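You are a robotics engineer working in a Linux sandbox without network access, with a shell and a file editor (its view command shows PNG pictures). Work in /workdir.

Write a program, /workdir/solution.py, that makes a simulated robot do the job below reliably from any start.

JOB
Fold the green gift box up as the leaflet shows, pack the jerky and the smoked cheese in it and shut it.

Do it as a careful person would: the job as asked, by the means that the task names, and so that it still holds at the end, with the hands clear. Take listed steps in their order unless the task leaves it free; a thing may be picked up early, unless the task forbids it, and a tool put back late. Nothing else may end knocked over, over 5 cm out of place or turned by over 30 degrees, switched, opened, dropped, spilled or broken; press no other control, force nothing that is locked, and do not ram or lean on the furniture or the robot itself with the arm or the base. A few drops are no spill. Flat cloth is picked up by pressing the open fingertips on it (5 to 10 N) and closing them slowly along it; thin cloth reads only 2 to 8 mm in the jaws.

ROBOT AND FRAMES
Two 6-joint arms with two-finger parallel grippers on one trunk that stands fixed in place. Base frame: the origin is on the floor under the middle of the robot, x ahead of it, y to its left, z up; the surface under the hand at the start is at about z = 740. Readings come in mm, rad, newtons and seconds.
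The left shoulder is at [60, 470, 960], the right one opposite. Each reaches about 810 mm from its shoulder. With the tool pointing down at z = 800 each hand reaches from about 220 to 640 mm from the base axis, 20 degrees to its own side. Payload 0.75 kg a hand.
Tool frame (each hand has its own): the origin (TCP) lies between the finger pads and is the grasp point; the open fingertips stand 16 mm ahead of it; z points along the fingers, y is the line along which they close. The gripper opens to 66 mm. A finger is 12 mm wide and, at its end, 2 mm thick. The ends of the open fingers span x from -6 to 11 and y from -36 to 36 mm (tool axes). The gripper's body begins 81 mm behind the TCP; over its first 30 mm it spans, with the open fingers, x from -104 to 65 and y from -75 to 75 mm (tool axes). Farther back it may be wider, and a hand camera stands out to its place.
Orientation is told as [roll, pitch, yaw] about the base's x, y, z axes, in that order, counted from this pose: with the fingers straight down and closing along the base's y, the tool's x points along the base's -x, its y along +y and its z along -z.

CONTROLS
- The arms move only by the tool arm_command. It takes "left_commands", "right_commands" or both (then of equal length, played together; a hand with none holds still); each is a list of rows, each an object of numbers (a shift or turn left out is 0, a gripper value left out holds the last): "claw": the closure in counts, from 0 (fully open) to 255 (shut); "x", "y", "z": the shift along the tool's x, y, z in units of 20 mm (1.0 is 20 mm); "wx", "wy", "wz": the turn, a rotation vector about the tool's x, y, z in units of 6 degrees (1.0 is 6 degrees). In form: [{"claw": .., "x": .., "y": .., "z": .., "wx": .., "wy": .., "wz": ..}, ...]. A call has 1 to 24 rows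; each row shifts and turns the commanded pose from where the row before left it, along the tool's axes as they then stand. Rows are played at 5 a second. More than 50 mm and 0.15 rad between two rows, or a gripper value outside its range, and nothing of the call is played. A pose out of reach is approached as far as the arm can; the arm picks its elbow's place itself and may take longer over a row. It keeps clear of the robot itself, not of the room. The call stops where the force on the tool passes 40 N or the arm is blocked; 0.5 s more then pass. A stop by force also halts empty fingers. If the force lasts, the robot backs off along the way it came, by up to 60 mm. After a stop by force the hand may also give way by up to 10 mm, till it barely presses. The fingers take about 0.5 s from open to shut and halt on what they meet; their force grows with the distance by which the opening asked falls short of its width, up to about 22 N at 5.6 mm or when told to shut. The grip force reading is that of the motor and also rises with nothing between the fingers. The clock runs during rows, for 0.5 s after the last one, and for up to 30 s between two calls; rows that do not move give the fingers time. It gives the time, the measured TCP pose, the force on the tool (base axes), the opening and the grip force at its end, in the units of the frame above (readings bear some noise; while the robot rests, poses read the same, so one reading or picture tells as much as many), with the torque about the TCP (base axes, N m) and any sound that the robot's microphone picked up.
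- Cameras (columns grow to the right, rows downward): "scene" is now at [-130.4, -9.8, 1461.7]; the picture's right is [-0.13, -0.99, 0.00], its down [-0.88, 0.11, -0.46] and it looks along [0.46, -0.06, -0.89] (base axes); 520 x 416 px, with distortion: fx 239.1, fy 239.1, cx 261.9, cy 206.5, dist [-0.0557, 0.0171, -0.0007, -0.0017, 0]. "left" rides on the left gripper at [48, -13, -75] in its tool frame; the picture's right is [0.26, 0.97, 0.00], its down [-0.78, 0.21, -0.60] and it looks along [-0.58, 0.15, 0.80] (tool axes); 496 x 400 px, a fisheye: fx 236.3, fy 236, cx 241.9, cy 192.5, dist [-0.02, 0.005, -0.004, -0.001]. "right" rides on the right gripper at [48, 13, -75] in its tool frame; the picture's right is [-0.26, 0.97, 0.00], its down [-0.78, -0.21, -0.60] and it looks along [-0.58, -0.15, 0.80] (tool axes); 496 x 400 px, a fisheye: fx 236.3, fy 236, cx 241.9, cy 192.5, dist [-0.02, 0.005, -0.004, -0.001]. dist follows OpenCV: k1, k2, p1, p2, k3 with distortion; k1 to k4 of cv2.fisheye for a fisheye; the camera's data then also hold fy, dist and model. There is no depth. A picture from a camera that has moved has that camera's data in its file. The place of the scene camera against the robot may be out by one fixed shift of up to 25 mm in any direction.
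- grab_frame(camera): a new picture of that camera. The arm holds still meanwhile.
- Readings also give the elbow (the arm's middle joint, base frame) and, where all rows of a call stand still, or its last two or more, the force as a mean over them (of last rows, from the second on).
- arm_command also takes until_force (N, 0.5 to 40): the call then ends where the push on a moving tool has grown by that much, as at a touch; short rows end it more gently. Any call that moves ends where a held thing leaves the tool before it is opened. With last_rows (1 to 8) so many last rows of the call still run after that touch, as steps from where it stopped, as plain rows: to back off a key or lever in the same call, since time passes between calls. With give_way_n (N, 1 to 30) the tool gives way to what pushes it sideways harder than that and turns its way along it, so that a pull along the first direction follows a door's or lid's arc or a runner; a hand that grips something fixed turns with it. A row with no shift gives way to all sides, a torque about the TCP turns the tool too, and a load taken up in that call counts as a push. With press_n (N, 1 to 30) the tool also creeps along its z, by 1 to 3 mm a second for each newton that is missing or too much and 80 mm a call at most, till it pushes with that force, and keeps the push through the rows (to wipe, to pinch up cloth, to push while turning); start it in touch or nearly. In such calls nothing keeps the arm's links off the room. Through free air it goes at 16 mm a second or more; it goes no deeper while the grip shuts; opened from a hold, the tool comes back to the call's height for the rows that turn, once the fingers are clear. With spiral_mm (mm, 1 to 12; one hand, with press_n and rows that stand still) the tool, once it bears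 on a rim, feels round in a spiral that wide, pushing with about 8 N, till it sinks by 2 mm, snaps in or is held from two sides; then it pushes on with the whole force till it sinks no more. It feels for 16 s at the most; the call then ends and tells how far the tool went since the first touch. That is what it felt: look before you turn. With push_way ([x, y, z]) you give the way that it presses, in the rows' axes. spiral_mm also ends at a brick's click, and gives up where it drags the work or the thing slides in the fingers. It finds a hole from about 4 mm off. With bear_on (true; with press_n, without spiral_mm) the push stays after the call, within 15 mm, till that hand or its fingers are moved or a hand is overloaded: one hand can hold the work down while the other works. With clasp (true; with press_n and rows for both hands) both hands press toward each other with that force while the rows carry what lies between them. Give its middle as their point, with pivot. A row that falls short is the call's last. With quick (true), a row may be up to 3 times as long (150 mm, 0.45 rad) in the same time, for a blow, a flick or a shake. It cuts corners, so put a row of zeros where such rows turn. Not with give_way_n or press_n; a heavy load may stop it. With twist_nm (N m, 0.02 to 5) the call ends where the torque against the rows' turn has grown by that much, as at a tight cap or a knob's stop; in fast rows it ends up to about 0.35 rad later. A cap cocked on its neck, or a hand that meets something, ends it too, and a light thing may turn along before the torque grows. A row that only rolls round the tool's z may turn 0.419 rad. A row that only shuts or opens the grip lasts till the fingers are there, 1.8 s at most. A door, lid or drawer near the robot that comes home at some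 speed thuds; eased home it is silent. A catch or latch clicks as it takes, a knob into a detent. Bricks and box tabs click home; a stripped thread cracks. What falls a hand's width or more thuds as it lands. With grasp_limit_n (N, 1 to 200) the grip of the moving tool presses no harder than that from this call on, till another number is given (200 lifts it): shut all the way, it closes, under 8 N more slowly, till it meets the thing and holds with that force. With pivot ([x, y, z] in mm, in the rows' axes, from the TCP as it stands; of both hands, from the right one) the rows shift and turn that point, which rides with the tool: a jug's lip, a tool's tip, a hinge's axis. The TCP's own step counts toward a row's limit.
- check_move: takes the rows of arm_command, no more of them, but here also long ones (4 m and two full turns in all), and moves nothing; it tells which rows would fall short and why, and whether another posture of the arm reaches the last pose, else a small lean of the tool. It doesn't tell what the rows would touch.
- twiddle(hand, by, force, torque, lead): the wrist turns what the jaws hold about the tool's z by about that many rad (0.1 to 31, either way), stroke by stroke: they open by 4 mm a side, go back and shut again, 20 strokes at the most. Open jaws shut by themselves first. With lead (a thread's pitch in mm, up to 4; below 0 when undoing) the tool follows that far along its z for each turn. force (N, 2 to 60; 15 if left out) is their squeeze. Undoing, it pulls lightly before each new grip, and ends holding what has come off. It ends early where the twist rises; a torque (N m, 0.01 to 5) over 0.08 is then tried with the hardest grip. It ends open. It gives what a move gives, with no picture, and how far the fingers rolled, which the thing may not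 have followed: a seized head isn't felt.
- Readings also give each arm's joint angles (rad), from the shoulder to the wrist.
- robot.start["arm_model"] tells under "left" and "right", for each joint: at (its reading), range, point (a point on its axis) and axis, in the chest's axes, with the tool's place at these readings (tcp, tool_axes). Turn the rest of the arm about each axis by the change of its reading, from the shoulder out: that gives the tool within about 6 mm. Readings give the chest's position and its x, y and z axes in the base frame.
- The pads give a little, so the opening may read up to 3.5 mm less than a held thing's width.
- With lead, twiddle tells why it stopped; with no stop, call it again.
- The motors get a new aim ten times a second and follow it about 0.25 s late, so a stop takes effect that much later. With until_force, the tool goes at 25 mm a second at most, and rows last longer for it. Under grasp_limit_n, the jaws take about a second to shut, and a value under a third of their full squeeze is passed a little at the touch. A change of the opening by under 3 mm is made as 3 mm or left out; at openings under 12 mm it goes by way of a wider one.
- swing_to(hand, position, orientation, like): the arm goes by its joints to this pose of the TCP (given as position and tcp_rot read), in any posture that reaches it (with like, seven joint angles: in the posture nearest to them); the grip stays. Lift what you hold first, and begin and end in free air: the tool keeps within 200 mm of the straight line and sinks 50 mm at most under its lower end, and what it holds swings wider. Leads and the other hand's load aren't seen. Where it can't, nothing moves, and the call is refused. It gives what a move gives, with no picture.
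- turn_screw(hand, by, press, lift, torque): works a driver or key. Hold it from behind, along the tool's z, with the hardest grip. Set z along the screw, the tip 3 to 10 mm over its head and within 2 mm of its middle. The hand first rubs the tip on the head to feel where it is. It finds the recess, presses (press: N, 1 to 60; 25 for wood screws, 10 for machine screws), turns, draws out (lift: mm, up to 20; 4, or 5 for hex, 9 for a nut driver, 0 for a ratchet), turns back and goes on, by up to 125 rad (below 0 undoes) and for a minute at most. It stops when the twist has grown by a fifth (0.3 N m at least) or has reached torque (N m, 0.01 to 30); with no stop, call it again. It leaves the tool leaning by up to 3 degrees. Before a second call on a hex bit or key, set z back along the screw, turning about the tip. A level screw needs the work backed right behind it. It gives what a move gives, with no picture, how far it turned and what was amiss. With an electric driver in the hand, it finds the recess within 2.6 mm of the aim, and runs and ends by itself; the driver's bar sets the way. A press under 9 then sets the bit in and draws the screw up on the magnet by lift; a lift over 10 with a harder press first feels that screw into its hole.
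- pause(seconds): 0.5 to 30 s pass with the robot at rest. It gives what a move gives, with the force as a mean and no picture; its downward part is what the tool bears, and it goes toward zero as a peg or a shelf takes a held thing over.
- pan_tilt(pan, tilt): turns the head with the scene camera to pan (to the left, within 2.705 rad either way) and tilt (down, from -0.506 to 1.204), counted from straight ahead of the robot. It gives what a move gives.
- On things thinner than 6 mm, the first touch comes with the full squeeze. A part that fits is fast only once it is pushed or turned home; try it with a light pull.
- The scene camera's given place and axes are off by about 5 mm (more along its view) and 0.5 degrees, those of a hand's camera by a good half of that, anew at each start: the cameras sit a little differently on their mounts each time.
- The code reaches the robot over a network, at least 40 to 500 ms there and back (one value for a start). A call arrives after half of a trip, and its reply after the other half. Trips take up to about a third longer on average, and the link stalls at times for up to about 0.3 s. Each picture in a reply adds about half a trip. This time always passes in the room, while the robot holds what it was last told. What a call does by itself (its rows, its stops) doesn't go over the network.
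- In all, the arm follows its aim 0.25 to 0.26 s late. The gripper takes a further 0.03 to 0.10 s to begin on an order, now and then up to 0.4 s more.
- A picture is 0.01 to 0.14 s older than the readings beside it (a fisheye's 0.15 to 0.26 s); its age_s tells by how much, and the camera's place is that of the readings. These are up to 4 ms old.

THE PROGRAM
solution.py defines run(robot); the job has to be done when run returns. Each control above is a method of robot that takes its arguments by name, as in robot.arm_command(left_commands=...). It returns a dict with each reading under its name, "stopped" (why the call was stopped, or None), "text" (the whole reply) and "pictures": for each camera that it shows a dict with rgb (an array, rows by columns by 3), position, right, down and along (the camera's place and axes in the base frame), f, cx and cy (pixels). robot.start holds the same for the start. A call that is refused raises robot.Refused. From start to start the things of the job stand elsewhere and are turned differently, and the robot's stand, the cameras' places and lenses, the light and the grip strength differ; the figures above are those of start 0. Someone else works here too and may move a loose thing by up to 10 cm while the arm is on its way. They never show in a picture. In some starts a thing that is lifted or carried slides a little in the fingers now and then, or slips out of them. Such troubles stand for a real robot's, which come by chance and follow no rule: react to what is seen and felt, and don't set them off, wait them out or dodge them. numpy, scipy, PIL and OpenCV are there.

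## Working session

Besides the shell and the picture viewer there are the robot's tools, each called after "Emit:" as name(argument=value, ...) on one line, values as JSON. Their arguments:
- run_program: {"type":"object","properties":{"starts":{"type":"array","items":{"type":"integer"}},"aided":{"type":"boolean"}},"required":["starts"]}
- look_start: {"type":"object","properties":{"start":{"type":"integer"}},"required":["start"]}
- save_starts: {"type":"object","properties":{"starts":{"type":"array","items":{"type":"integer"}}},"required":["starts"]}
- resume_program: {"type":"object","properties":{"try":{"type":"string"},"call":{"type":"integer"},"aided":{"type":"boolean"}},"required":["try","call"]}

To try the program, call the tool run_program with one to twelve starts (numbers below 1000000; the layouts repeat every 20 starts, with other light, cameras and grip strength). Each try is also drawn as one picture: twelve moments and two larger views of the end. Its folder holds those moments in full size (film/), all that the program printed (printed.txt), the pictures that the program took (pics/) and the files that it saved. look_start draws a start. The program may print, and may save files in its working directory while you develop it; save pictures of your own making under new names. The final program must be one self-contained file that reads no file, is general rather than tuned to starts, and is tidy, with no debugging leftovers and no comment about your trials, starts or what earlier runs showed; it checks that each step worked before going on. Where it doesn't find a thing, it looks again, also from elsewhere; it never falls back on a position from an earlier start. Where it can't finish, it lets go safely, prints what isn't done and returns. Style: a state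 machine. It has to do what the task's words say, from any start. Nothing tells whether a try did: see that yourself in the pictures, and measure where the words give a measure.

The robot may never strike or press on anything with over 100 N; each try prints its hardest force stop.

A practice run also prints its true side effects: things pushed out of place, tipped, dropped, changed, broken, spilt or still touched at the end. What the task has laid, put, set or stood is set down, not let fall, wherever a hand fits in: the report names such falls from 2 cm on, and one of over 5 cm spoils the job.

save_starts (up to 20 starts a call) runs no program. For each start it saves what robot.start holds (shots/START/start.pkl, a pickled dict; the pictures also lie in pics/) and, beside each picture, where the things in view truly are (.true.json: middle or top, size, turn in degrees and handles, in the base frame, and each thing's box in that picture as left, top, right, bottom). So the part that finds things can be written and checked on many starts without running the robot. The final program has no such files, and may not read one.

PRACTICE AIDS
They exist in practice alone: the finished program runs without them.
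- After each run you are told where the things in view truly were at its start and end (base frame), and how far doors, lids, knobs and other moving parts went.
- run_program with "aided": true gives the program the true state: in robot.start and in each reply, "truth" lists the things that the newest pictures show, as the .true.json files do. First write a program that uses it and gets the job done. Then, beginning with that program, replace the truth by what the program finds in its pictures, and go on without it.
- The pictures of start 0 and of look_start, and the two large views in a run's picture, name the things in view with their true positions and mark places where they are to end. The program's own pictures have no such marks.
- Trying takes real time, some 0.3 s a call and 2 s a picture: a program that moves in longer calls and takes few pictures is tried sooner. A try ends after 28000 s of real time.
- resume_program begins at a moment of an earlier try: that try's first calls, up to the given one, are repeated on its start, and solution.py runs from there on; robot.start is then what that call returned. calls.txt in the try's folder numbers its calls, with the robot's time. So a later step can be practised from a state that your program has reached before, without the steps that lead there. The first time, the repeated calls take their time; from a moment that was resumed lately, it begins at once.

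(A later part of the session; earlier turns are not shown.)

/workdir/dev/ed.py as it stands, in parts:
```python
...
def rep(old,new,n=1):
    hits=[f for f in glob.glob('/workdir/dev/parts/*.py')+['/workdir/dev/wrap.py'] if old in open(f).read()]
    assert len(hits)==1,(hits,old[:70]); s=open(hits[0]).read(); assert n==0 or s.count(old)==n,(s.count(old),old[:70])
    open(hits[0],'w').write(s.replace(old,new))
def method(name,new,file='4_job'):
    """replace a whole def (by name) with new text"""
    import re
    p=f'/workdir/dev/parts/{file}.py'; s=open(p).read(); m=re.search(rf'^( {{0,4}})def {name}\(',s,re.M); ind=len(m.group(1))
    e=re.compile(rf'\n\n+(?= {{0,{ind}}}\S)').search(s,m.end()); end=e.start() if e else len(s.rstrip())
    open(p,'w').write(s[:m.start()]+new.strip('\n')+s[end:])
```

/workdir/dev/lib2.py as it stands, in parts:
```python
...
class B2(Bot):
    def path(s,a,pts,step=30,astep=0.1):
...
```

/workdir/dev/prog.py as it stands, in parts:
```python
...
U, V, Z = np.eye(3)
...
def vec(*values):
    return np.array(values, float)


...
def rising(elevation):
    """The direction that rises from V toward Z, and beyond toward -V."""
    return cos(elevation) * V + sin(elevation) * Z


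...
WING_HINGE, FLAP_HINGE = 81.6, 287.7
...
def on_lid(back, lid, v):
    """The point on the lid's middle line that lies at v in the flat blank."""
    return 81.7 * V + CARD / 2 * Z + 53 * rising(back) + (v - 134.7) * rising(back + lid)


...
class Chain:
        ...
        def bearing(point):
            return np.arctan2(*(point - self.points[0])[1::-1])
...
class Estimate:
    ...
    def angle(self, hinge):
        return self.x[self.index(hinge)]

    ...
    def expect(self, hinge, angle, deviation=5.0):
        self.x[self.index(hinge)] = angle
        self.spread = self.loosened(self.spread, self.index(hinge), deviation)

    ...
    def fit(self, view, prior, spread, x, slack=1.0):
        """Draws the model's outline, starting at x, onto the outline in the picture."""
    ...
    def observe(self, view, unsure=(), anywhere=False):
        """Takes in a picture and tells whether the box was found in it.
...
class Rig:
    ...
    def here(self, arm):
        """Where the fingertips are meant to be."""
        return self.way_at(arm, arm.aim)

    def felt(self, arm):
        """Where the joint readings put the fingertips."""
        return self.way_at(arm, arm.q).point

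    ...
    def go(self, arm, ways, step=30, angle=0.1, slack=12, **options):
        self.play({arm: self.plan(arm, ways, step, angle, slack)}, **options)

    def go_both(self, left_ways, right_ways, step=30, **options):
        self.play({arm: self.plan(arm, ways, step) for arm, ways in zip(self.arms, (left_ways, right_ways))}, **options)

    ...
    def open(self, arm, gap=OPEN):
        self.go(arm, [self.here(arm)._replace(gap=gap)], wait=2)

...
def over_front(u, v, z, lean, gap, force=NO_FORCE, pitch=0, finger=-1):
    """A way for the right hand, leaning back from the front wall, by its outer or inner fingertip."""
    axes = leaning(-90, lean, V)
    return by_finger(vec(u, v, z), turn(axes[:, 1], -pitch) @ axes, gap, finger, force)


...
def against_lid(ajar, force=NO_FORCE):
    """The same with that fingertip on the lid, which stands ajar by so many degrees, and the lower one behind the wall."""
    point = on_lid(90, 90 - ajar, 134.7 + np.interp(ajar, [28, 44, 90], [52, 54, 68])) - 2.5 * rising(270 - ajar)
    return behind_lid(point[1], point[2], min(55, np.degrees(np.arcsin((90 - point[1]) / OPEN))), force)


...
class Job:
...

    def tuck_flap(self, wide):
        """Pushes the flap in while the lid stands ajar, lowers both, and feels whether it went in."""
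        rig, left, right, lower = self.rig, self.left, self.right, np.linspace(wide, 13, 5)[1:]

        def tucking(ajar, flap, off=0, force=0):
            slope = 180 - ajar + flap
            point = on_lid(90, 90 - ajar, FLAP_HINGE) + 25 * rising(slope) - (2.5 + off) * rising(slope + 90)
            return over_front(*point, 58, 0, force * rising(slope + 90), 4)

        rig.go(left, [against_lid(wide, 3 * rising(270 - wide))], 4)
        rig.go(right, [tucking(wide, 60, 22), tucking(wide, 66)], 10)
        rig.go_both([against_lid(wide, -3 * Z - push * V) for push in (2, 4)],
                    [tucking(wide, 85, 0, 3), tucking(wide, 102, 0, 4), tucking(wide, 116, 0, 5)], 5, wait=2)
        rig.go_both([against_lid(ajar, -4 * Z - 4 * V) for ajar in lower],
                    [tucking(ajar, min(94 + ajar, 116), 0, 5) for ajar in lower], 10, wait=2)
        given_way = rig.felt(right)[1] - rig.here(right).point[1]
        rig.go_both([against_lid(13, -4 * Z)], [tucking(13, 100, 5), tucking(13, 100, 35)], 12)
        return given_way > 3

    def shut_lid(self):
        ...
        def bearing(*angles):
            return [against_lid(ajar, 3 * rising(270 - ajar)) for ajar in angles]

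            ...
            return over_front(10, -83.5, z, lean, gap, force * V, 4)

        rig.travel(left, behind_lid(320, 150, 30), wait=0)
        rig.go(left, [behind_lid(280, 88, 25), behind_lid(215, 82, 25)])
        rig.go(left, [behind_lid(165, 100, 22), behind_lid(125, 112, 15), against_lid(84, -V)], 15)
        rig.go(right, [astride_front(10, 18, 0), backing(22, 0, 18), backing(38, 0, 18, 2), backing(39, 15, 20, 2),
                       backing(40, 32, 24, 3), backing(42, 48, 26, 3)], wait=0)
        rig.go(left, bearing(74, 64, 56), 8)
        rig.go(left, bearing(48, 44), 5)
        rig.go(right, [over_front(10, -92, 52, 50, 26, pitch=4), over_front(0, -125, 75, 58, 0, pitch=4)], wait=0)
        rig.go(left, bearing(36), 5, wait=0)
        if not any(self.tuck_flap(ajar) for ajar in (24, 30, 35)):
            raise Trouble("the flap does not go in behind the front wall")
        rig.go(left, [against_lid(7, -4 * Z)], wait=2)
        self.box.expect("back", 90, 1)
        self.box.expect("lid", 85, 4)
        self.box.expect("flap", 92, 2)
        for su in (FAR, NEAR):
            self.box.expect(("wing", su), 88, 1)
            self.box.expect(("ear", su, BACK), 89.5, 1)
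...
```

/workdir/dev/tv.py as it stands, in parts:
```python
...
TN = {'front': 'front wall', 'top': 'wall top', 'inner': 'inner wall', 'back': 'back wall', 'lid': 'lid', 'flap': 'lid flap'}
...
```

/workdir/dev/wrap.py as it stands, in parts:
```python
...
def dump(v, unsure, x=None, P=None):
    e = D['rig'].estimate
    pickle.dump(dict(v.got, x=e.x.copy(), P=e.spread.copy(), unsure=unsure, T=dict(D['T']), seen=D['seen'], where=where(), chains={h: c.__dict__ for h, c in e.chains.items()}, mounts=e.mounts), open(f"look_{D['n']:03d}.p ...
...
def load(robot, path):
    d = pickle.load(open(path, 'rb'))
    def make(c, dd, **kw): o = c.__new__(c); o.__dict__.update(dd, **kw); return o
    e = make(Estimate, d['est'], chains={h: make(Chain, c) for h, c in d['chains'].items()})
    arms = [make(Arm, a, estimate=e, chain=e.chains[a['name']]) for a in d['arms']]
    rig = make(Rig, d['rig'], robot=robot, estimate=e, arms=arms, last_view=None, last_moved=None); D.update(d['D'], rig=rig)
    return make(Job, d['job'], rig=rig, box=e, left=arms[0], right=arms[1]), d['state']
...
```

```bash
cd /workdir && cat dev/parts/2_vision.py
```

```text
# ---------------------------------------------------------------- seeing

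class View:
    """One picture: its lens, its colours against the table's wood, and its green outline."""

    def __init__(self, camera, picture):
        self.camera = camera
        self.lens = {key: picture[key] for key in ("model", "dist", "f", "fy", "cx", "cy")}
        self.position = vec(*picture["position"])
        self.axes = Rotation.from_matrix(
            np.stack([picture["right"], picture["down"], picture["along"]], 1)).as_matrix()
        self.rgb = cv2.GaussianBlur(picture["rgb"].astype(np.float32), (0, 0), 0.7)
        warmth = self.rgb[..., 0] - self.rgb[..., 2]
        wood = np.median(self.rgb[warmth > 0.6 * np.percentile(warmth, 96)], 0)
        red, green, blue = np.log((self.rgb + 8) / (wood + 8)).transpose(2, 0, 1)
        self.light = np.maximum(red, green)
        self.yellow = (red + green) / 2 - blue
        self.purple = (red + blue) / 2 - green
        self.green = (green - red > 0.3) & (self.purple < -0.1) & (green > -2.1)
        self.woody = (np.abs(self.purple) < 0.1) & (np.abs(self.yellow - 0.08) < 0.2) & (self.light > -1.3)
        self.other = ~self.green & (self.woody | (self.light > -0.45))
        near_green = cv2.dilate(self.green.astype(np.uint8), np.ones((5, 5))) > 0
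        self.white = ramp(self.yellow, -0.03, -0.14) * (self.light > -0.45) * ~near_green
        self.trace_outline()

    def trace_outline(self):
        """Finds the points, with their normals, where green card meets something light."""
        mask = cv2.morphologyEx(self.green.astype(np.uint8), cv2.MORPH_OPEN, np.ones((2, 2)))
        contours, _ = cv2.findContours(mask, cv2.RETR_LIST, cv2.CHAIN_APPROX_NONE)
        points = np.vstack([c[:, 0] for c in contours if len(c) > 30] + [np.zeros((1, 2))])
        soft = cv2.GaussianBlur(mask.astype(np.float32), (0, 0), 2)
        normals = -np.stack([self.sample(np.gradient(soft, axis=a), points) for a in (1, 0)], 1)
        normals /= np.linalg.norm(normals, axis=1, keepdims=True) + 1e-9
        offsets = np.arange(-3.5, 3.6, 0.5)
        across = points[:, None] + normals[:, None] * offsets[:, None]
        profile = self.sample(self.rgb[..., 1] - self.rgb[..., 0], across)
        inside, outside = profile[:, :3].mean(1), profile[:, -3:].mean(1)
        share = np.clip((profile - outside[:, None]) / np.maximum(inside - outside, 1)[:, None], 0, 1)
        points = points + normals * (0.5 * share.sum(1) - 3.75)[:, None]
        keep = (self.sample(self.other, points + 3 * normals) > 0.5) & (inside - outside > 10)
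        keep[-1] = True
        self.edges, self.normals = points[keep], normals[keep]
        self.tree = cKDTree(np.c_[self.edges, 15 * self.normals])

    @staticmethod
    def sample(image, pixels):
        return map_coordinates(image.astype(np.float32), [pixels[..., 1], pixels[..., 0]], order=1)

    def project(self, points, position, axes):
        """The pixels of points in the base frame, with the camera at the given pose."""
        x, y, z = np.moveaxis((points - position) @ axes, -1, 0)
        lens, k = self.lens, self.lens["dist"]
        if lens["model"] == "fisheye":
            radius = np.hypot(x, y) + 1e-9
            angle = np.arctan2(radius, z)
            t = np.minimum(angle, 1.3) ** 2
            scale = angle * (1 + t * (k[0] + t * (k[1] + t * (k[2] + t * k[3])))) / radius
            a, b = x * scale, y * scale
        else:
            x, y = x / np.maximum(z, 1), y / np.maximum(z, 1)
            t = x * x + y * y
            scale = 1 + t * (k[0] + t * (k[1] + t * k[4]))
            a = x * scale + 2 * k[2] * x * y + k[3] * (t + 2 * x * x)
            b = y * scale + 2 * k[3] * x * y + k[2] * (t + 2 * y * y)
        return np.stack([lens["f"] * a + lens["cx"], lens["fy"] * b + lens["cy"]], -1)


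Outline = namedtuple("Outline", "points pixels normals gradient panels")
Fit = namedtuple("Fit", "x spread matched share")


class Estimate:
    """A Kalman filter over the errors of arms and cameras and the pose and folds of the box.

    For each arm it holds six joint offsets, the shift and turn of its camera on the mount and
    the shift of its base. The last six numbers are a picture's own error of pose.
    """

    ARMS = {"left": slice(0, 15), "right": slice(15, 30)}
    SCENE, POSE, FOLDS, JITTER = slice(30, 36), slice(36, 39), slice(39, 53), slice(53, 59)
    ARM_SPREAD = [0.04] * 6 + [3] * 3 + [0.006] * 3 + [3] * 3
    LOOSE = vec(25, 25, 8)
    PAIRS = ("front", "inner"), ("back", "lid")

    def __init__(self, start):
        self.chains = {hand: Chain(start, hand) for hand in self.ARMS}
        self.mounts = {}
        for hand in self.ARMS:
            view, (position, axes) = View(hand, start["pictures"][hand]), read_pose(start, hand)
            self.mounts[hand] = axes.T @ (view.position - position), axes.T @ view.axes
        self.x = np.zeros(59)
        self.spread = np.diag(np.r_[self.ARM_SPREAD * 2, [15] * 3, [0.01] * 3, self.LOOSE,
                                    [0.3] * 14, [0.6] * 3, [0.002] * 3] ** 2)

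    @property
    def pose(self):
        return self.x[self.POSE].copy()

    def index(self, hinge):
        return self.FOLDS.start + HINGES.index(hinge)

    def angle(self, hinge):
        return self.x[self.index(hinge)]

    def doubt(self, hinge):
        return np.sqrt(self.spread[self.index(hinge), self.index(hinge)])

    @staticmethod
    def loosened(spread, where, deviations):
        spread, where = spread.copy(), np.r_[where]
        spread[where, :] = spread[:, where] = 0
        spread[where, where] = np.square(deviations)
        return spread

    def expect(self, hinge, angle, deviation=5.0):
        self.x[self.index(hinge)] = angle
        self.spread = self.loosened(self.spread, self.index(hinge), deviation)

    def expect_pose(self, pose):
        self.x[self.POSE] = pose
        self.spread = self.loosened(self.spread, self.POSE, self.LOOSE)

    def end_calibration(self):
        self.spread = self.loosened(self.spread, slice(0, self.POSE.start), 0)
        self.spread = self.loosened(self.spread, self.JITTER, [1] * 3 + [0.004] * 3)

    def touched(self, hand, q, height):
        """Takes in that the fingertips are at this height with the joints at q."""
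        position, axes, jacobian, _ = self.chains[hand].forward(q + self.x[self.ARMS[hand]][:6])
        row = np.zeros(len(self.x))
        row[self.ARMS[hand]] = np.r_[jacobian[2] + np.cross(jacobian[3:].T, TIP * axes[:, 2])[:, 2],
                                     np.zeros(6), Z]
        error = height - position[2] - TIP * axes[2, 2] - self.x[self.ARMS[hand]][14]
        gain = self.spread @ row / (row @ self.spread @ row + 0.6 ** 2)
        self.x += gain * error
        self.spread -= np.outer(gain, row @ self.spread)

    def view(self, camera, picture, q=None):
        view = View(camera, picture)
        if camera in self.ARMS:
            offset, tilt = self.mounts[camera]
            axes = view.axes @ tilt.T
            view.q, _ = self.chains[camera].inverse(view.position - axes @ offset, axes, q)
        return view

    def camera(self, view, x):
        """The camera's true pose, and how it shifts and turns with each number of x."""
        twists = np.zeros((6, len(x)))
        twists[:, self.JITTER] = np.eye(6)
        if view.camera in self.ARMS:
            errors, (offset, tilt) = x[self.ARMS[view.camera]], self.mounts[view.camera]
            position, axes, jacobian, _ = self.chains[view.camera].forward(view.q + errors[:6])
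            lever = axes @ (offset + errors[6:9])
            jacobian[:3] += np.cross(jacobian[3:].T, lever).T
            twists[:, self.ARMS[view.camera]] = np.c_[jacobian, np.kron(np.eye(2), axes), np.eye(6, 3)]
            position, axes = position + lever + errors[12:], axes @ spin(errors[9:12]) @ tilt
        else:
            twists[:, self.SCENE] = np.eye(6)
            position, axes = view.position + x[self.SCENE][:3], spin(x[self.SCENE][3:]) @ view.axes
        return position + x[self.JITTER][:3], spin(x[self.JITTER][3:]) @ axes, twists

    def placed(self, x):
        """For each panel, the rotation and shift that take it from the blank to the base frame."""
        placed = {"floor": (turn(Z, x[self.POSE][2]), vec(*x[self.POSE][:2], TABLE))}
        for name, angle in zip(HINGES, x[self.FOLDS]):
            panel = PANELS[name]
            rotation, shift = placed[panel.parent]
            fold = turn(np.cross(panel.outward, Z), angle)
            placed[name] = rotation @ fold, shift + rotation @ (panel.hinge - fold @ panel.hinge)
        return placed

    def drawn(self, view, x):
        """The mask of the box's green in the picture, and the rims of the faces that the camera sees.

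        The lid's printed outside is not green, nor are the dark rims beside it.
        """
        def fill(points, value):
            cv2.fillPoly(mask, [np.round(view.project(points, position, axes) * 16).astype(np.int32)], value, shift=4)

        position, axes, _ = self.camera(view, x)
        mask, faces, printed = np.zeros(view.green.shape, np.uint8), [], None
        for name, (rotation, shift) in self.placed(x).items():
            points = RIMS[name][0] @ rotation.T + shift
            side = np.sign((position - points[0]) @ rotation[:, 2])
            points = points + side * CARD / 2 * rotation[:, 2]
            fill(points, 1)
            faces.append((points, RIMS[name][1] @ rotation.T))
            if name == "lid" and side < 0:
                printed = points + np.outer(0.1 * RIMS[name][0][:, 0], rotation[:, 0])
        if printed is not None:
            fill(printed, 0)
        return mask, faces

    def outline(self, view, x):
        """The points of the model that lie on its outline in the picture."""
        position, axes, _ = self.camera(view, x)
        mask, faces = self.drawn(view, x)
        points, directions = (np.vstack(part) for part in zip(*faces))
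        panels = np.repeat(np.arange(len(faces)), [len(face[0]) for face in faces])
        pixels = view.project(points, position, axes)
        slopes = np.stack([view.project(points + 0.1 * e, position, axes) - pixels for e in np.eye(3)], 2) / 0.1
        tangents = np.einsum("nij,nj->ni", slopes, directions)
        normals = tangents[:, ::-1] * [1, -1] / (np.linalg.norm(tangents, axis=1, keepdims=True) + 1e-9)
        ahead, behind = ((view.sample(mask, pixels + s * 2.5 * normals)
                          + view.sample(mask, pixels + s * 4 * normals)) / 2 for s in (1, -1))
        normals[ahead > behind] *= -1
        at_plate = points[:, 0] + (position - points)[:, 0] * np.clip(
            (PLATE_TOP - points[:, 2]) / np.maximum(position[2] - points[:, 2], 1), 0, 1)
        keep = ((np.minimum(ahead, behind) < 0.05) & (np.maximum(ahead, behind) > 0.7)
                & np.all((pixels > 6) & (pixels < np.array(mask.shape[::-1]) - 7), 1)
                & (at_plate > PLATE_EDGE + 12))
        gradient = np.einsum("ni,nij->nj", normals, slopes)
        return Outline(points[keep], pixels[keep], normals[keep], gradient[keep], panels[keep])

    def jacobian(self, view, x, outline):
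        """How far each outline point moves along its normal with each number of x."""
        def by_twist(point):
            return np.c_[outline.gradient, np.cross(outline.points - point, outline.gradient)]
        position, _, twists = self.camera(view, x)
        jacobian, placed = -by_twist(position) @ twists, self.placed(x)
        jacobian[:, self.POSE] = by_twist(placed["floor"][1])[:, [0, 1, 5]] * [1, 1, np.radians(1)]
        for number, name in enumerate(PANELS):
            mine = outline.panels == number
            while name != "floor" and mine.any():
                (rotation, shift), panel = placed[name], PANELS[name]
                axis = rotation @ np.cross(panel.outward, Z) * np.radians(1)
                jacobian[mine, self.index(name)] = by_twist(rotation @ panel.hinge + shift)[mine, 3:] @ axis
                name = panel.parent
        return jacobian

    def fit(self, view, prior, spread, x, slack=1.0):
        """Draws the model's outline, starting at x, onto the outline in the picture."""
        matched, share, narrowed = 0, 0.0, spread
        for _ in range(12):
            outline = self.outline(view, x)
            if len(outline.points) < 10:
                return Fit(prior, spread, 0, 0.0)
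            jacobian = self.jacobian(view, x, outline)
            noise = np.hypot(0.5, 0.8 * np.linalg.norm(outline.gradient, axis=1))
            play = slack * np.sqrt(np.einsum("ni,ij,nj->n", jacobian, spread, jacobian))
            sigma = np.hypot(noise, np.minimum(play, 25 * slack))
            _, nearest = view.tree.query(np.c_[outline.pixels, 15 * outline.normals])
            offsets = view.edges[nearest] - outline.pixels
            errors = np.sum(offsets * outline.normals, 1)
            found = ((np.linalg.norm(offsets, axis=1) < 3 + 3 * sigma)
                     & (np.sum(view.normals[nearest] * outline.normals, 1) > 0.8))
            weights = found / (3 * sigma ** 2) / (1 + (errors / (2 * sigma)) ** 2) ** 2
            narrowed = np.linalg.solve(np.eye(len(x)) + spread @ (jacobian.T * weights) @ jacobian, spread)
            x = prior + narrowed @ (jacobian.T @ (weights * (errors + jacobian @ (x - prior))))
            slack *= 0.6
            good = found & (np.abs(errors) < 2.5 * noise)
            in_sight = good | np.all([view.sample(view.green | view.other, outline.pixels + s * outline.normals) > 0.9
                                      for s in (-5, 5)], 0)
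            matched, share = good.sum(), good.sum() / max(in_sight.sum(), 1)
        return Fit(x, (narrowed + narrowed.T) / 2, matched, share)

    def search(self, view, x, reach, yaws):
        """The best pose of the box on a coarse grid around x."""
        position, axes, _ = self.camera(view, x)
        green, other = (cv2.GaussianBlur(m.astype(np.float32), (0, 0), 1.5) for m in (view.green, view.other))
        steps = np.arange(-reach, reach + 1, 8.0)
        shifts = np.array([(dx, dy, 0) for dx in steps for dy in steps])
        best = -np.inf, x
        for yaw in yaws:
            turned = x.copy()
            turned[self.POSE] += [0, 0, yaw]
            outline = self.outline(view, turned)
            points, gradient = outline.points[::3], outline.gradient[::3]
            outward = 8 * gradient / np.linalg.norm(gradient, axis=1, keepdims=True)
            inner, outer = (view.project(points + s * outward + shifts[:, None], position, axes) for s in (-1, 1))
            scores = np.sum(view.sample(green, inner) * view.sample(other, outer), 1)
            turned[self.POSE] += shifts[scores.argmax()]
            best = max(best, (scores.max(), turned), key=lambda b: b[0])
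        return best[1]

    def scan(self, view, x, hinges):
        """Sets one or two folds of x to the angles that cover the picture's green best."""
        where, costs = [self.index(hinge) for hinge in hinges], []
        ranges = [range(-42 if "flap" in hinge or "ear" in hinge else 0, 131, 6 if len(hinges) == 1 else 9)
                  for hinge in hinges]
        expected, choices = x[where], np.array(list(product(*ranges)), float)
        for angles in choices:
            x[where] = angles
            mask = self.drawn(view, x)[0] > 0
            costs.append(np.count_nonzero(mask & view.other) + np.count_nonzero(~mask & view.green))
        x[where] = choices[np.argmin(costs + 3 * np.abs(choices - expected).sum(1))]

    def observe(self, view, unsure=(), anywhere=False):
        """Takes in a picture and tells whether the box was found in it.

        The folds in unsure are tried through their whole range. A box that is no longer where
        it was is searched for around that place.
        """
        for hinge in unsure:
            self.expect(hinge, self.angle(hinge), 8)
        prior, loose = self.x.copy(), self.loosened(self.spread, self.POSE, self.LOOSE)
        fit = self.fit(view, prior, loose, prior)
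        if fit.share < 0.8 or fit.matched < 40:
            reach, yaws = (200, range(-180, 180, 6)) if anywhere else (120, range(-30, 31, 5))
            moved = self.search(view, prior, reach, yaws)
            other = self.fit(view, moved, loose, moved, 0.4)
            if other.matched * other.share > 1.3 * fit.matched * fit.share:
                fit, prior = other, moved
        pairs = [pair for pair in self.PAIRS if set(pair) <= set(unsure) and fit.share < 0.85]
        for groups in ([[hinge] for hinge in unsure], pairs):
            if groups:
                x, scanned = fit.x.copy(), prior.copy()
                for hinges in groups:
                    self.scan(view, x, hinges)
                where = [self.index(hinge) for hinge in unsure]
                scanned[where] = x[where]
                other = self.fit(view, scanned, loose, x, 0.6)
                if other.matched * other.share > 0.97 * fit.matched * fit.share:
                    fit, prior = other, scanned
        if fit.share < 0.55 or fit.matched < 30:
            return False
        shift = fit.x[self.POSE] - self.pose
        if shift @ np.linalg.solve((fit.spread + self.spread)[self.POSE, self.POSE], shift) < 20:
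            prior[self.POSE] = self.pose
            fit = self.fit(view, prior, self.spread, fit.x, 0.1)
        jitter = np.sqrt(np.diag(self.spread)[self.JITTER])
        self.x, self.spread = fit.x, self.loosened(fit.spread, self.JITTER, jitter)
        self.x[self.JITTER] = 0
        return True

    def from_above(self, view, image, xs, ys, height):
        """An image of the view laid onto a level plane: a row for each x, a column for each y."""
        position, axes, _ = self.camera(view, self.x)
        grid = np.stack(np.meshgrid(xs, ys, [TABLE + height], indexing="ij"), -1)[:, :, 0]
        return view.sample(image, view.project(grid, position, axes))

    def find_pack(self, view, name, low, high):
        """The best match, from 0 to 1, for a pack between two corners, and its x, y and yaw."""
        pack, cell = PACKS[name], 2.0
        if name == "jerky":
            colour = ramp(view.purple, 0.03, 0.12) * ramp(view.light, -0.1, -0.3) * (view.yellow + 2 * view.purple > -0.05)
        else:
            colour = ramp(view.yellow, 0.05, 0.2) * ramp(view.light, -0.6, -0.25) * ramp(view.purple, 0.01, -0.03) * ~view.green
        xs, ys = (np.arange(a - 70, b + 71, cell) for a, b in zip(low, high))
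        body = self.from_above(view, colour, xs, ys, 0.65 * pack.height)
        label = self.from_above(view, view.white, xs, ys, pack.height)
        dx, dy = np.mgrid[-35:36, -35:36] * cell
        best = 0.0, None
        for yaw in range(0, 180, 3):
            def inside(length, width):
                along, across = dx * cos(yaw) + dy * sin(yaw), dy * cos(yaw) - dx * sin(yaw)
                return (np.clip((length / 2 - abs(along)) / cell + 0.5, 0, 1)
                        * np.clip((width / 2 - abs(across)) / cell + 0.5, 0, 1))
            whole, middle = inside(pack.length, pack.width), inside(pack.length * 0.55, pack.width * 0.45)
            ring, around = whole - middle, inside(pack.length + 20, pack.width + 20) - whole
            shape = cv2.filter2D(body, -1, ring / ring.sum() - around / around.sum()).clip(0)
            labelled = cv2.filter2D(label, -1, middle / middle.sum() - ring / ring.sum()).clip(0)
            score = (shape ** 0.65 * labelled ** 0.35)[35:-35, 35:-35]
            i, j = np.unravel_index(score.argmax(), score.shape)
            if score[i, j] > best[0]:
                best = score[i, j], vec(xs[i + 35], ys[j + 35], yaw)
        return best
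```

```bash
cd /workdir && cat dev/tv.py dev/lk.py dev/ed.py; for r in 22 23 24 26 33 37; do echo == $r; grep -A24 "=== shut_lid" runs/054_start$r/log.txt | sed -n '14,20p' | cut -c1-220; done
```

```text
import sys,time; sys.path.insert(0,'/workdir/dev')
from lk import *
TN = {'front': 'front wall', 'top': 'wall top', 'inner': 'inner wall', 'back': 'back wall', 'lid': 'lid', 'flap': 'lid flap'}
for su,n in ((1,'right'),(-1,'left')):
    TN['side',su]=n+' side'; TN['wing',su]=n+' lid wing'
    for sv,m in ((-1,'front'),(1,'back')): TN['ear',su,sv]=f'{n} {m} ear'
def test(run,n,unsure=None,pre=None,show=(),**kw):
    e,v,d=load(run,n); u=d['unsure'] if unsure is None else unsure
    if pre: pre(e)
    b=d['T']['green gift box']; tb=vec(*b['centre'][:2],b['yaw']); e0=e.pose-tb; t=time.time(); ok=e.observe(v,u,**kw); t=time.time()-t
    f=e.fit(v,e.x,e.spread,e.x,0.05)
    print(run,n,d['where'],ok,f'n{f.matched} s{f.share:.2f} {t:.1f}s',e0,'->',e.pose-tb,*[f"{h}={e.angle(h):.0f}~{e.doubt(h):.0f}/{d['T']['green gift box '+TN[h]]['now']:.0f}" for h in [*u,*show]])
    return e,v,d
def truth_x(e,d,x=None):
    x=e.x.copy() if x is None else x.copy()
    for h in HINGES:
        t=d['T'].get('green gift box '+TN[h])
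        if t: x[e.index(h)]=t['now']
    return x
import sys,pickle,glob; sys.path.insert(0,'/workdir/dev')
from prog import *
np.set_printoptions(precision=1,suppress=True,linewidth=220)
def load(run,n):
    d=pickle.load(open(sorted(glob.glob(f'/workdir/runs/{run}*'))[0]+f'/look_{int(n):03d}.pkl','rb'))
    def make(c,dd): o=c.__new__(c); o.__dict__.update(dd); return o
    e=make(Estimate,dict(x=d['x'].copy(),spread=d['P'].copy(),mounts=d['mounts'],chains={h:make(Chain,c) for h,c in d['chains'].items()}))
    return e,e.view(d['cam'],d['pic'],d['q']),d
def overlay(e,v,d,x=None,sc=1.5,flip=True):
    x=e.x if x is None else x
    im=cv2.resize((255*(d['pic']['rgb'][...,::-1]/255.)**0.75).astype(np.uint8),None,fx=sc,fy=sc,interpolation=cv2.INTER_CUBIC)
    o=e.outline(v,x)
    for p in v.edges: cv2.circle(im,tuple(np.round((p+.5)*sc-.5).astype(int).tolist()),0,(255,0,0),-1)
    for p in o.pixels: cv2.circle(im,tuple(np.round((p+.5)*sc-.5).astype(int).tolist()),1,(0,0,255),-1)
    return im[::-1,::-1].copy() if flip and d['cam']!='scene' else im
if __name__=='__main__':
    ims=[]
    for a in sys.argv[1:]:
        r,n=a.split('@'); e,v,d=load(r,n); ok=e.observe(v,d['unsure']); print(a,d['where'],ok,e.pose,e.x[e.FOLDS].round())
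        im=cv2.resize(overlay(e,v,d),(620,500),interpolation=cv2.INTER_AREA); cv2.putText(im,a,(5,20),0,.6,(0,0,255),2); ims.append(im)
    c=min(len(ims),2) if len(ims)==4 else min(len(ims),3)
    while len(ims)%c: ims.append(ims[0]*0)
    cv2.imwrite('/workdir/v.png',np.vstack([np.hstack(ims[i:i+c]) for i in range(0,len(ims),c)]))
import glob
def rep(old,new,n=1):
    hits=[f for f in glob.glob('/workdir/dev/parts/*.py')+['/workdir/dev/wrap.py'] if old in open(f).read()]
    assert len(hits)==1,(hits,old[:70]); s=open(hits[0]).read(); assert n==0 or s.count(old)==n,(s.count(old),old[:70])
    open(hits[0],'w').write(s.replace(old,new))
def method(name,new,file='4_job'):
    """replace a whole def (by name) with new text"""
    import re
    p=f'/workdir/dev/parts/{file}.py'; s=open(p).read(); m=re.search(rf'^( {{0,4}})def {name}\(',s,re.M); ind=len(m.group(1))
    e=re.compile(rf'\n\n+(?= {{0,{ind}}}\S)').search(s,m.end()); end=e.start() if e else len(s.rstrip())
    open(p,'w').write(s[:m.start()]+new.strip('\n')+s[end:])
== 22
530 shut_lid:1709 r[0 -124 74] e[0 1 -1] F[7 3 -5] o0 box[-11 2 1 0 0]
531 shut_lid:1710 l[-3 63 58] e[-3 1 1] F[-5 4 6] o66 box[-11 2 1 0 0] Lid=68
532 shut_lid:1711 r[-3 -80 95] e[-3 -1 -2] F[-5 -5 5] o0 box[-11 2 1 0 0]
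533 shut_lid:1712 l[-5 60 57] e[-5 -1 0] F[-3 7 5] o66 r[-11 -54 87] e[-11 7 0] F[-4 -9 4] o0 box[-11 1 1 -1 0] Fl=125
534 shut_lid:1714 l[-4 58 52] e[-4 -1 2] F[-4 10 9] o66 r[-14 -59 66] e[-14 10 2] F[2 1 3] o0 box[-11 0 1 -1 0] Lid=74 Fl=119
535 shut_lid:1716 l[-4 59 49] e[-4 1 -1] F[-5 3 4] o66 r[-3 -106 65] e[-3 0 -1] F[6 5 -7] o0 box[-11 -1 1 -1 0] Lid=79 Fl=96
536 shut_lid:1717 l[-4 60 43] e[-4 3 -1] F[-7 5 7] o66 box[-11 -1 1 -1 0] Lid=87 Fl=92
== 23
609 shut_lid:1709 r[1 -127 72] e[1 -2 -3] F[6 4 -6] o0 box[-9 1 1 -1 0]
610 shut_lid:1710 l[-4 59 56] e[-4 -2 -1] F[-5 7 6] o66 box[-9 1 1 -1 0] Lid=70
611 shut_lid:1711 r[0 -79 96] e[0 1 -0] F[-4 -4 4] o0 box[-8 1 1 -1 0]
612 shut_lid:1712 l[-4 59 56] e[-4 -3 -2] F[-2 8 4] o66 r[-5 -57 87] e[-5 4 0] F[-3 -9 4] o0 box[-8 0 1 -1 0] Fl=125
613 shut_lid:1714 l[-3 55 51] e[-3 -4 2] F[-5 11 9] o66 r[-10 -59 64] e[-10 9 0] F[0 0 3] o0 box[-8 -3 1 -1 0] Lid=75 Fl=122
614 shut_lid:1716 l[-3 56 48] e[-3 -2 -2] F[-3 3 5] o66 r[0 -106 63] e[0 0 -3] F[4 4 -7] o0 box[-8 -3 1 -1 0] Lid=81 Fl=95
615 shut_lid:1717 l[-3 57 42] e[-3 -1 -2] F[-3 3 5] o66 box[-8 -3 1 -1 0] Lid=88 Fl=90
== 24
528 shut_lid:1709 r[1 -124 73] e[1 1 -2] F[6 4 -6] o0 box[-5 3 1 0 0]
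529 shut_lid:1710 l[-3 59 59] e[-3 -2 2] F[-5 7 7] o66 box[-5 2 1 -1 0] Lid=67
530 shut_lid:1711 r[1 -80 97] e[1 0 0] F[-4 -5 4] o0 box[-4 2 1 -1 0]
531 shut_lid:1712 l[-4 57 59] e[-4 -5 2] F[-2 6 7] o66 r[-8 -53 89] e[-8 8 2] F[-5 -9 3] o0 box[-5 0 1 -1 0] Fl=126
532 shut_lid:1714 l[-3 55 53] e[-3 -3 3] F[-4 11 10] o66 r[-12 -57 66] e[-12 11 2] F[2 1 4] o0 box[-5 -1 1 -1 0] Lid=73 Fl=121
533 shut_lid:1716 l[-3 57 49] e[-3 -2 -1] F[-6 4 6] o66 r[0 -105 64] e[0 1 -2] F[5 5 -6] o0 box[-5 -2 1 -1 0] Lid=79 Fl=95
534 shut_lid:1717 l[-3 57 43] e[-3 -1 -2] F[-5 6 6] o66 box[-5 -2 1 -1 0] B=87 Lid=87 Fl=91
== 26
526 shut_lid:1709 r[4 -127 75] e[4 -2 -0] F[7 5 -6] o0 box[-8 5 1 0 0]
527 shut_lid:1710 l[-4 59 59] e[-4 -2 2] F[-6 6 6] o66 box[-8 5 1 0 0] Lid=67
528 shut_lid:1711 r[1 -81 96] e[1 -1 0] F[-5 -6 4] o0 box[-8 5 1 0 0]
529 shut_lid:1712 l[-4 59 58] e[-4 -3 1] F[-4 9 5] o66 r[-8 -54 88] e[-8 7 1] F[-5 -10 3] o0 box[-8 5 1 -1 0] Fl=122
530 shut_lid:1714 l[-3 56 53] e[-3 -3 3] F[-4 11 9] o66 r[-12 -58 67] e[-12 10 3] F[1 1 4] o0 box[-8 2 1 -1 0] Lid=73
531 shut_lid:1716 l[-3 57 50] e[-3 -2 -0] F[-4 4 6] o66 r[1 -106 66] e[1 1 -0] F[6 5 -6] o0 box[-8 2 1 -1 0] Lid=78 Fl=96
532 shut_lid:1717 l[-3 57 42] e[-3 -1 -2] F[-3 4 6] o66 box[-8 2 1 -1 0] Lid=86 Fl=92
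== 33
562 shut_lid:1709 r[1 -124 74] e[1 1 -1] F[6 4 -6] o0 box[-12 8 1 0 0]
563 shut_lid:1710 l[-3 59 57] e[-3 -2 -0] F[-5 6 6] o66 box[-12 7 1 0 0] Lid=69 Lw=88
564 shut_lid:1711 r[0 -80 95] e[0 0 -1] F[-5 -5 4] o0 box[-12 7 1 0 0]
565 shut_lid:1712 l[-3 58 56] e[-3 -4 -1] F[-3 9 6] o66 r[-7 -55 88] e[-7 6 1] F[-5 -10 4] o0 box[-13 5 1 0 0] Fl=128
566 shut_lid:1714 l[-2 55 52] e[-2 -3 2] F[-4 10 10] o66 r[-12 -58 67] e[-12 10 3] F[1 1 4] o0 box[-13 3 1 -1 0] Lid=74 Fl=123
567 shut_lid:1716 l[-2 56 48] e[-2 -3 -2] F[-4 4 5] o66 r[0 -106 65] e[0 0 -1] F[6 5 -6] o0 box[-13 3 1 -1 0] Lid=80 Fl=96
568 shut_lid:1717 l[-2 56 43] e[-2 -2 -1] F[-5 2 5] o66 box[-13 3 1 -1 0] Lid=85 Fl=93
== 37
564 shut_lid:1709 r[3 -127 72] e[3 -2 -3] F[7 3 -6] o0 box[-14 2 1 0 0]
565 shut_lid:1710 l[-4 60 55] e[-4 -1 -3] F[-4 5 6] o66 box[-14 2 1 0 0] Lid=70
566 shut_lid:1711 r[1 -83 94] e[1 -4 -2] F[-5 -4 3] o0 box[-14 2 1 0 0]
567 shut_lid:1712 l[-5 58 54] e[-5 -3 -3] F[-5 10 5] o66 r[-5 -59 84] e[-5 1 -3] F[-5 -11 4] o0 box[-14 2 1 0 0] Lid=74 Fl=121
568 shut_lid:1714 l[-5 56 49] e[-5 -2 -1] F[-5 10 11] o66 r[-10 -61 63] e[-10 7 -1] F[3 1 2] o0 box[-14 1 1 0 0] Lid=77
569 shut_lid:1716 l[-5 57 44] e[-5 -1 -5] F[-3 3 6] o66 r[1 -108 63] e[1 -1 -3] F[6 4 -8] o0 box[-14 1 1 0 0] Lid=83 Fl=94
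570 shut_lid:1717 l[-5 57 39] e[-5 0 -6] F[-5 3 6] o66 box[-14 1 1 0 0] Lid=91 Fl=89
```

```bash
cd /workdir/dev && cat > /tmp/e.py <<'EOF'
import sys; sys.path.insert(0,'/workdir/dev')
from ed import *
method('tuck_flap','''
    def tuck_flap(self, aim):
        """Pushes the flap in while the lid stands ajar, lowers both, and feels whether it went in.

        The height of the flap follows from where the left fingertip has come to rest on the lid.
        """
        rig, left, right = self.rig, self.left, self.right

        def tucking(ajar, flap, off=0, force=0):
            slope = 180 - ajar + flap
            point = on_lid(90, 90 - ajar, FLAP_HINGE) + 25 * rising(slope) - (2.5 + off) * rising(slope + 90)
            return over_front(*point, 58, 0, force * rising(slope + 90), 4)

        rig.go(left, [against_lid(aim, 3 * rising(270 - aim))], 4, wait=2)
        wide = aim - 2 + 1.1 * (rig.felt(left) - rig.here(left).point) @ rising(90 - aim)
        if wide < 19:
            return False
        rig.go(right, [tucking(wide, 60, 22), tucking(wide, 66)], 10)
        rig.go_both([against_lid(aim, -3 * Z - push * V) for push in (2, 4)],
                    [tucking(wide, 85, 0, 3), tucking(wide, 102, 0, 4), tucking(wide, 116, 0, 5)], 5, wait=2)
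        rig.go_both([against_lid(ajar, -4 * Z - 4 * V) for ajar in np.linspace(aim, 13, 6)[1:]],
                    [tucking(ajar, min(94 + ajar, 116), 0, 5) for ajar in np.linspace(wide, 13, 6)[1:]], 10, wait=2)
        given_way = rig.felt(right)[1] - rig.here(right).point[1]
        rig.go_both([against_lid(13, -4 * Z)], [tucking(13, 100, 5), tucking(13, 100, 35)], 12)
        return given_way > 3
''')
rep('''        rig.go(left, bearing(48, 44), 5)
''','''        rig.go(left, bearing(48, 44), 5)
        self.box.expect("back", 46)
        self.box.expect("lid", 44)
''')
rep('for ajar in (24, 30, 35)):','for aim in (28, 32, 36)):')
rep('self.tuck_flap(ajar)','self.tuck_flap(aim)')
EOF
python3 /tmp/e.py; cat build.py; sed -n 1,52p wrap.py
```

```text
import sys,glob
src=''.join(open(f).read() for f in sorted(glob.glob('/workdir/dev/parts/*.py')))
open('/workdir/dev/prog.py','w').write(src)
a=dict(x.split('=') for x in sys.argv[1:] if '=' in x)
if 'final' not in sys.argv:
    r=None
    if 'resume' in a: d,c=a['resume'].split('@'); r=sorted(glob.glob(f'/workdir/runs/{d}*'))[0]+f'/state_{c}.pkl'; open(r).close(); print(r)
    src+=open('/workdir/dev/wrap.py').read().replace('RESUME, UNTIL = None, None',f"RESUME, UNTIL = {r!r}, {a.get('until')!r}")
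open('/workdir/solution.py','w').write(src)


# ======================= development wrapper (not part of the final program)
import pickle, inspect, time, os, traceback
np.set_printoptions(precision=1, suppress=True, linewidth=250)
RESUME, UNTIL = None, None
TN = {'front': 'front wall', 'top': 'wall top', 'inner': 'inner wall', 'back': 'back wall', 'lid': 'lid', 'flap': 'lid flap'}
SN = {'front': 'F', 'top': 'T', 'inner': 'I', 'back': 'B', 'lid': 'Lid', 'flap': 'Fl'}
for _su, _n in ((FAR, 'right'), (NEAR, 'left')):
    TN['side', _su] = _n + ' side'; TN['wing', _su] = _n + ' lid wing'; SN['side', _su] = _n[0].upper() + 's'; SN['wing', _su] = _n[0].upper() + 'w'
    for _sv, _m in ((FRONT, 'front'), (BACK, 'back')):
        TN['ear', _su, _sv] = f'{_n} {_m} ear'; SN['ear', _su, _sv] = _n[0].upper() + _m[0].upper() + 'e'
D = dict(n=0, T={}, seen=[], clock=0, last={}, rig=None)
def LOG(*a):
    with open('log.txt', 'a') as f: print(*a, file=f)
def where():
    fr = inspect.currentframe(); out = []
    while fr:
        if type(fr.f_locals.get('self')).__name__ == 'Job' and fr.f_code.co_name != 'run': out.append(f'{fr.f_code.co_name}:{fr.f_lineno}')
        fr = fr.f_back
    return out[0] if out else '-'
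def tang(h):
    t = D['T'].get('green gift box ' + TN[h]); return t['now'] if t else None
def tbox():
    b = D['T'].get('green gift box'); return vec(*b['centre'][:2], b['yaw']) if b else None
def I(v): return '[' + ' '.join(f'{x:.0f}' for x in v).replace('-0 ', '0 ') + ']'
_call = Rig.call
def call(self, control, **kw):
    r = _call(self, control, **kw); D['n'] += 1; D['clock'] = r.get('clock', D['clock']); D['rig'] = self
    for t in r.get('truth', []): D['T'][t['name']] = t
    if 'truth' in r: D['seen'] = [t['name'] for t in r['truth']]
    if control in ('arm_command', 'swing_to'):
        t = f"{D['n']:3d} {where()}"
        for a in self.arms:
            if a.name + '_commands' in kw:
                p = self.felt(a); t += f" {a.name[0]}{I(p)} e{I(p - self.here(a).point)} F{I(self.rotation.T @ vec(*r[a.name + '_ft_force']))} o{a.opening:.0f}" + (f"({a.opening:.1f},{r[a.name + '_grip_force']:.1f}N) FTI={tang('front'):.1f}/{tang('top'):.1f}/{tang('inner'):.1f}" if 'latch' in t and a.name == 'right' and tang('top') else '')
                if not a.push.any() and p[2] > 70 and a.opening > 20:
                    with open('flog.txt', 'a') as f: print(a.name, *a.sliding.round(2), *((a.chain.inverse(*a.commanded, a.q)[0] - a.q) * 1000).round(1), *(a.lag(a.aim, a.sliding) * 1000).round(1), *a.q.round(3), file=f)
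        b = tbox()
        if b is not None:
            tb = D['T']['green gift box']
            t += f" box{I(np.r_[(self.rotation.T @ (vec(*tb['centre']) - self.origin)), b[2] - np.degrees(np.arctan2(self.rotation[1, 0], self.rotation[0, 0])), tb['tilt']])}"
            for h in HINGES:
                v = tang(h)
                if v is not None and abs(v - D['last'].get(h, 0)) > 2.5: t += f' {SN[h]}={v:.0f}'; D['last'][h] = v
        extra = [l for l in r['text'].splitlines() if not re.match(r'(clock|left_|right_|chest|head|left joints|right joints|truth|stops so far)', l)]
        LOG(t, *[e[:200] for e in extra])
    return r
Rig.call = call
_picture = Rig.picture
def picture(self, camera):
    got = {}
```

```bash
cd /workdir/dev && nproc && cat > reg.py <<'EOF'
"""regression of observe over saved looks: python3 reg.py out.pkl run-globs...; compare: python3 reg.py cmp a.pkl b.pkl"""
import os; os.environ['OMP_NUM_THREADS']=os.environ['OPENBLAS_NUM_THREADS']='1'
import sys,re,glob,pickle,time
from tv import *
cv2.setNumThreads(1)
from multiprocessing import Pool
def one(a):
    run,n=a; e,v,d=load(run,n); b=d['T'].get('green gift box')
    if b is None: return a,None
    tb=vec(*b['centre'][:2],b['yaw']); t=time.process_time(); ok=e.observe(v,d['unsure'],anywhere='find_blank' in d['where']); t=time.process_time()-t
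    f=e.fit(v,e.x,e.spread,e.x,0.05); fe={}
    for h in d['unsure']:
        nm='green gift box '+TN[h]
        if nm in d['T']: fe[h]=e.angle(h)-d['T'][nm]['now']
    return a,dict(ok=ok,err=e.pose-tb,fe=fe,n=f.matched,s=f.share,t=t,where=d['where'])
def show(r): return f"{r['ok']} n{r['n']} s{r['s']:.2f} {r['t']:.1f}s {r['err']} "+' '.join(f'{h}:{v:.0f}' for h,v in r['fe'].items())
if __name__=='__main__':
    if sys.argv[1]=='cmp':
        A,B=(pickle.load(open(p,'rb')) for p in sys.argv[2:4]); k=0
        for a in A:
            x,y=A[a],B.get(a)
            if x and y and (x['ok']!=y['ok'] or np.abs(x['err']-y['err']).max()>2 or any(abs(x['fe'][h]-y['fe'][h])>4 for h in x['fe'])): print(*a,x['where'],'\n   ',show(x),'\n   ',show(y)); k+=1
        print(k,'differ of',len(A),'time',*[sum(r['t'] for r in Z.values() if r) for Z in (A,B)])
    else:
        jobs=[]
        for g in sys.argv[2:]:
            for d in sorted(glob.glob('/workdir/runs/'+g+'*')):
                for l in open(d+'/log.txt'):
                    m=re.match(r' *(\d+) LOOK',l)
                    if m: jobs.append((os.path.basename(d),int(m.group(1))))
        with Pool() as p: R=dict(p.map(one,sorted(set(jobs)),1))
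        pickle.dump(R,open(sys.argv[1],'wb')); print(len(R))
EOF
python3 build.py >/dev/null; time python3 reg.py /tmp/old.pkl 054 060 061 062
```

```text
2
534
real	8m9.772s
user	13m46.953s
sys	0m5.153s
```

```bash
cd /workdir/dev && cat > /tmp/o.py <<'EOF'
import sys; sys.path.insert(0,'/workdir/dev')
from reg import *
R=pickle.load(open(sys.argv[1],'rb'))
for a,r in R.items():
    if r and a[1]>60 and (not r['ok'] or np.abs(r['err'][:2]).max()>17 or abs(r['err'][2])>2.5 or any(abs(v)>12 for v in r['fe'].values())): print(*a,r['where'],show(r))
EOF
python3 /tmp/o.py /tmp/old.pkl
```

```text
054_start22 287 look:951 True n220 s0.89 1.3s [5.2 4.6 0.9] ('ear', -1, -1):17 ('ear', -1, 1):-2
054_start22 548 look:951 True n179 s0.84 0.7s [21.4  7.3  0.2] lid:-1
054_start22 558 look:951 True n108 s0.78 1.6s [26.9  6.7 -0.1] lid:-2
054_start23 300 look:951 True n209 s0.89 1.2s [4.5 5.3 1.2] ('ear', -1, -1):15 ('ear', -1, 1):-3
054_start23 312 look:951 True n196 s0.82 1.3s [5.1 4.7 1.2] ('ear', -1, -1):15 ('ear', -1, 1):-6
054_start23 628 look:951 True n164 s0.81 0.6s [29.   6.6  0.2] lid:-1
054_start24 299 look:951 True n220 s0.87 1.3s [-0.3  2.1  0.5] ('ear', -1, -1):18 ('ear', -1, 1):-3
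054_start24 547 look:951 True n173 s0.84 0.7s [17.   4.6  0. ] lid:-1
054_start24 557 look:951 True n150 s0.82 1.5s [22.5  3.6 -0.3] lid:-1
054_start26 264 look:951 True n214 s0.90 1.5s [ 6.2 -1.9  0.6] ('ear', -1, -1):19 ('ear', -1, 1):-1
054_start26 545 look:951 True n169 s0.79 1.8s [30.8  0.3  0.3] lid:-1
054_start26 556 look:952 False n4 s0.02 2.0s [31.1 -0.1  0.1] lid:-1
054_start26 573 look:951 True n148 s0.69 1.6s [50.8 -0.2  0.1] lid:-1
054_start26 583 look:951 True n179 s0.83 0.7s [22.9  0.4  0.5] lid:-1
054_start28 556 look:951 True n184 s0.77 1.6s [6.7 3.5 1.2] lid:-59
054_start28 573 look:951 True n177 s0.72 1.8s [7.  3.6 1.1] lid:-57
054_start28 591 look:951 True n181 s0.76 1.8s [7.2 3.6 1. ] lid:-56
054_start28 608 look:951 True n185 s0.78 1.8s [7.3 3.7 0.9] lid:-57
054_start33 306 look:951 True n217 s0.89 1.3s [ 8.3 -4.   0.2] ('ear', -1, -1):19 ('ear', -1, 1):-3
054_start37 582 look:951 True n172 s0.83 0.6s [28.5  1.5  0.1] lid:-2
054_start37 592 look:951 True n162 s0.73 1.6s [47.   1.6 -0.2] lid:-2
054_start39 263 look:951 True n220 s0.91 1.4s [5.1 1.3 0.3] ('ear', -1, -1):18 ('ear', -1, 1):-3
060_start28 604 look:965 False n29 s0.28 3.7s [7.8 0.7 0.9] back:22 lid:14 flap:14
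060_start28 619 look:965 True n217 s0.79 5.0s [11.   1.3 -0.1] back:-1 lid:-0 flap:-14
060_start28 716 look:965 True n240 s0.85 3.1s [11.8  0.6 -0.2] back:1 lid:-3 flap:-14
061_start28 716 look:965 True n231 s0.84 4.3s [11.8  0.5 -0.2] back:1 lid:-3 flap:-14
061_start28 746 look:965 True n192 s0.81 3.6s [ 7.   3.6 -0.1] back:-24 lid:32 flap:-42
061_start28 749 look:965 True n61 s0.86 3.1s [ 14.5 -13.6  -0. ] back:-24 lid:34 flap:-63
061_start28 761 look:965 True n84 s0.74 4.2s [14.5  1.7  0.5] back:-20 lid:32 flap:-53
061_start28 764 look:965 True n76 s0.87 1.3s [ 7.9 -1.7 -2. ] back:-18 lid:30 flap:-63
061_start28 773 look:965 True n64 s0.83 0.9s [13.2 -4.3  0. ] back:-19
061_start28 777 look:965 True n85 s0.82 1.0s [ 7.8 12.5 -2.1] back:-15
061_start28 783 look:965 True n64 s0.88 1.0s [ 7.5 -2.6  0.4] back:-18
061_start28 798 look:965 True n220 s0.67 3.5s [  6.3 168.2  -0.3] back:-10 lid:79 flap:43
061_start28 801 look:965 True n67 s0.64 4.0s [ 52.9 234.6  -0.2] back:-4 lid:91 flap:45
061_start28 804 look:965 True n60 s0.80 3.9s [  0.6 214.9  -5.3] back:-12 lid:87 flap:47
061_start28 815 look:965 True n72 s0.73 2.0s [ 55.4 221.1  -0.6] back:-12
061_start28 818 look:965 True n70 s0.86 0.9s [  2.  216.8  -6.1] back:-9
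061_start28 821 look:965 False n10 s0.62 1.5s [  2.  216.8  -6.1] back:-9
061_start28 822 look:966 False n108 s0.20 2.1s [  2.  216.8  -6.1] back:-9
061_start28 832 look:965 True n65 s0.80 1.9s [ 39.9 225.3  -2.2] back:-10
061_start28 835 look:965 False n0 s0.00 1.7s [ 39.9 225.3  -2.2] back:-10
061_start28 836 look:966 False n39 s0.10 2.2s [ 39.9 225.3  -2.2] back:-10
061_start28 846 look:965 True n0 s0.00 2.0s [ 39.9 225.3  -2.2] back:-10
061_start28 856 look:965 False n0 s0.00 1.5s [ 39.9 225.3  -2.2] back:-10
061_start28 857 look:966 False n47 s0.12 2.3s [ 39.9 225.3  -2.2] back:-10
061_start28 867 look:965 False n0 s0.00 1.7s [ 39.9 225.3  -2.2] back:-10
061_start28 868 look:966 False n45 s0.11 2.3s [ 39.9 225.3  -2.2] back:-10
062_start28 552 look:965 True n89 s0.84 4.3s [  35.7 -101.5   -0.7] back:-12 lid:-14 flap:10
062_start28 555 look:965 True n345 s0.88 1.4s [ 12.9 -54.5   0.1] back:11 lid:-34 flap:7
062_start28 558 look:965 True n101 s0.86 2.8s [ 14.5 -54.5  -0.8] back:14 lid:-37 flap:17
062_start28 571 look:965 True n94 s0.76 4.0s [ 20.5 -69.4  -0.5] back:13 lid:-41 flap:16
062_start28 584 look:965 True n187 s0.86 2.5s [ 29.7 -87.    1.1] back:12 lid:-45 flap:15
062_start28 587 look:965 True n136 s0.60 4.4s [ 20.4 -71.3  -5.4] back:16 lid:-46 flap:34
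062_start28 590 look:965 True n240 s0.82 4.2s [ 17.4 -96.4   0.9] back:9 lid:-45 flap:4
062_start28 599 look:965 True n287 s0.70 4.3s [ 16.5 -46.4   0.6] back:21 lid:-44 flap:-0
062_start28 602 look:965 True n128 s0.64 4.1s [18.  -7.6 -0.3] back:26 lid:-40 flap:18
062_start28 605 look:965 True n103 s0.66 4.6s [  3.8 -19.1  -0.6] back:28 lid:-46 flap:19
062_start28 617 look:965 True n119 s0.63 4.2s [ 2.  -7.  -0.2] back:34 lid:-49 flap:19
062_start28 620 look:965 True n120 s0.65 4.0s [  5.8 -13.1  -0.8] back:36 lid:-54 flap:20
```

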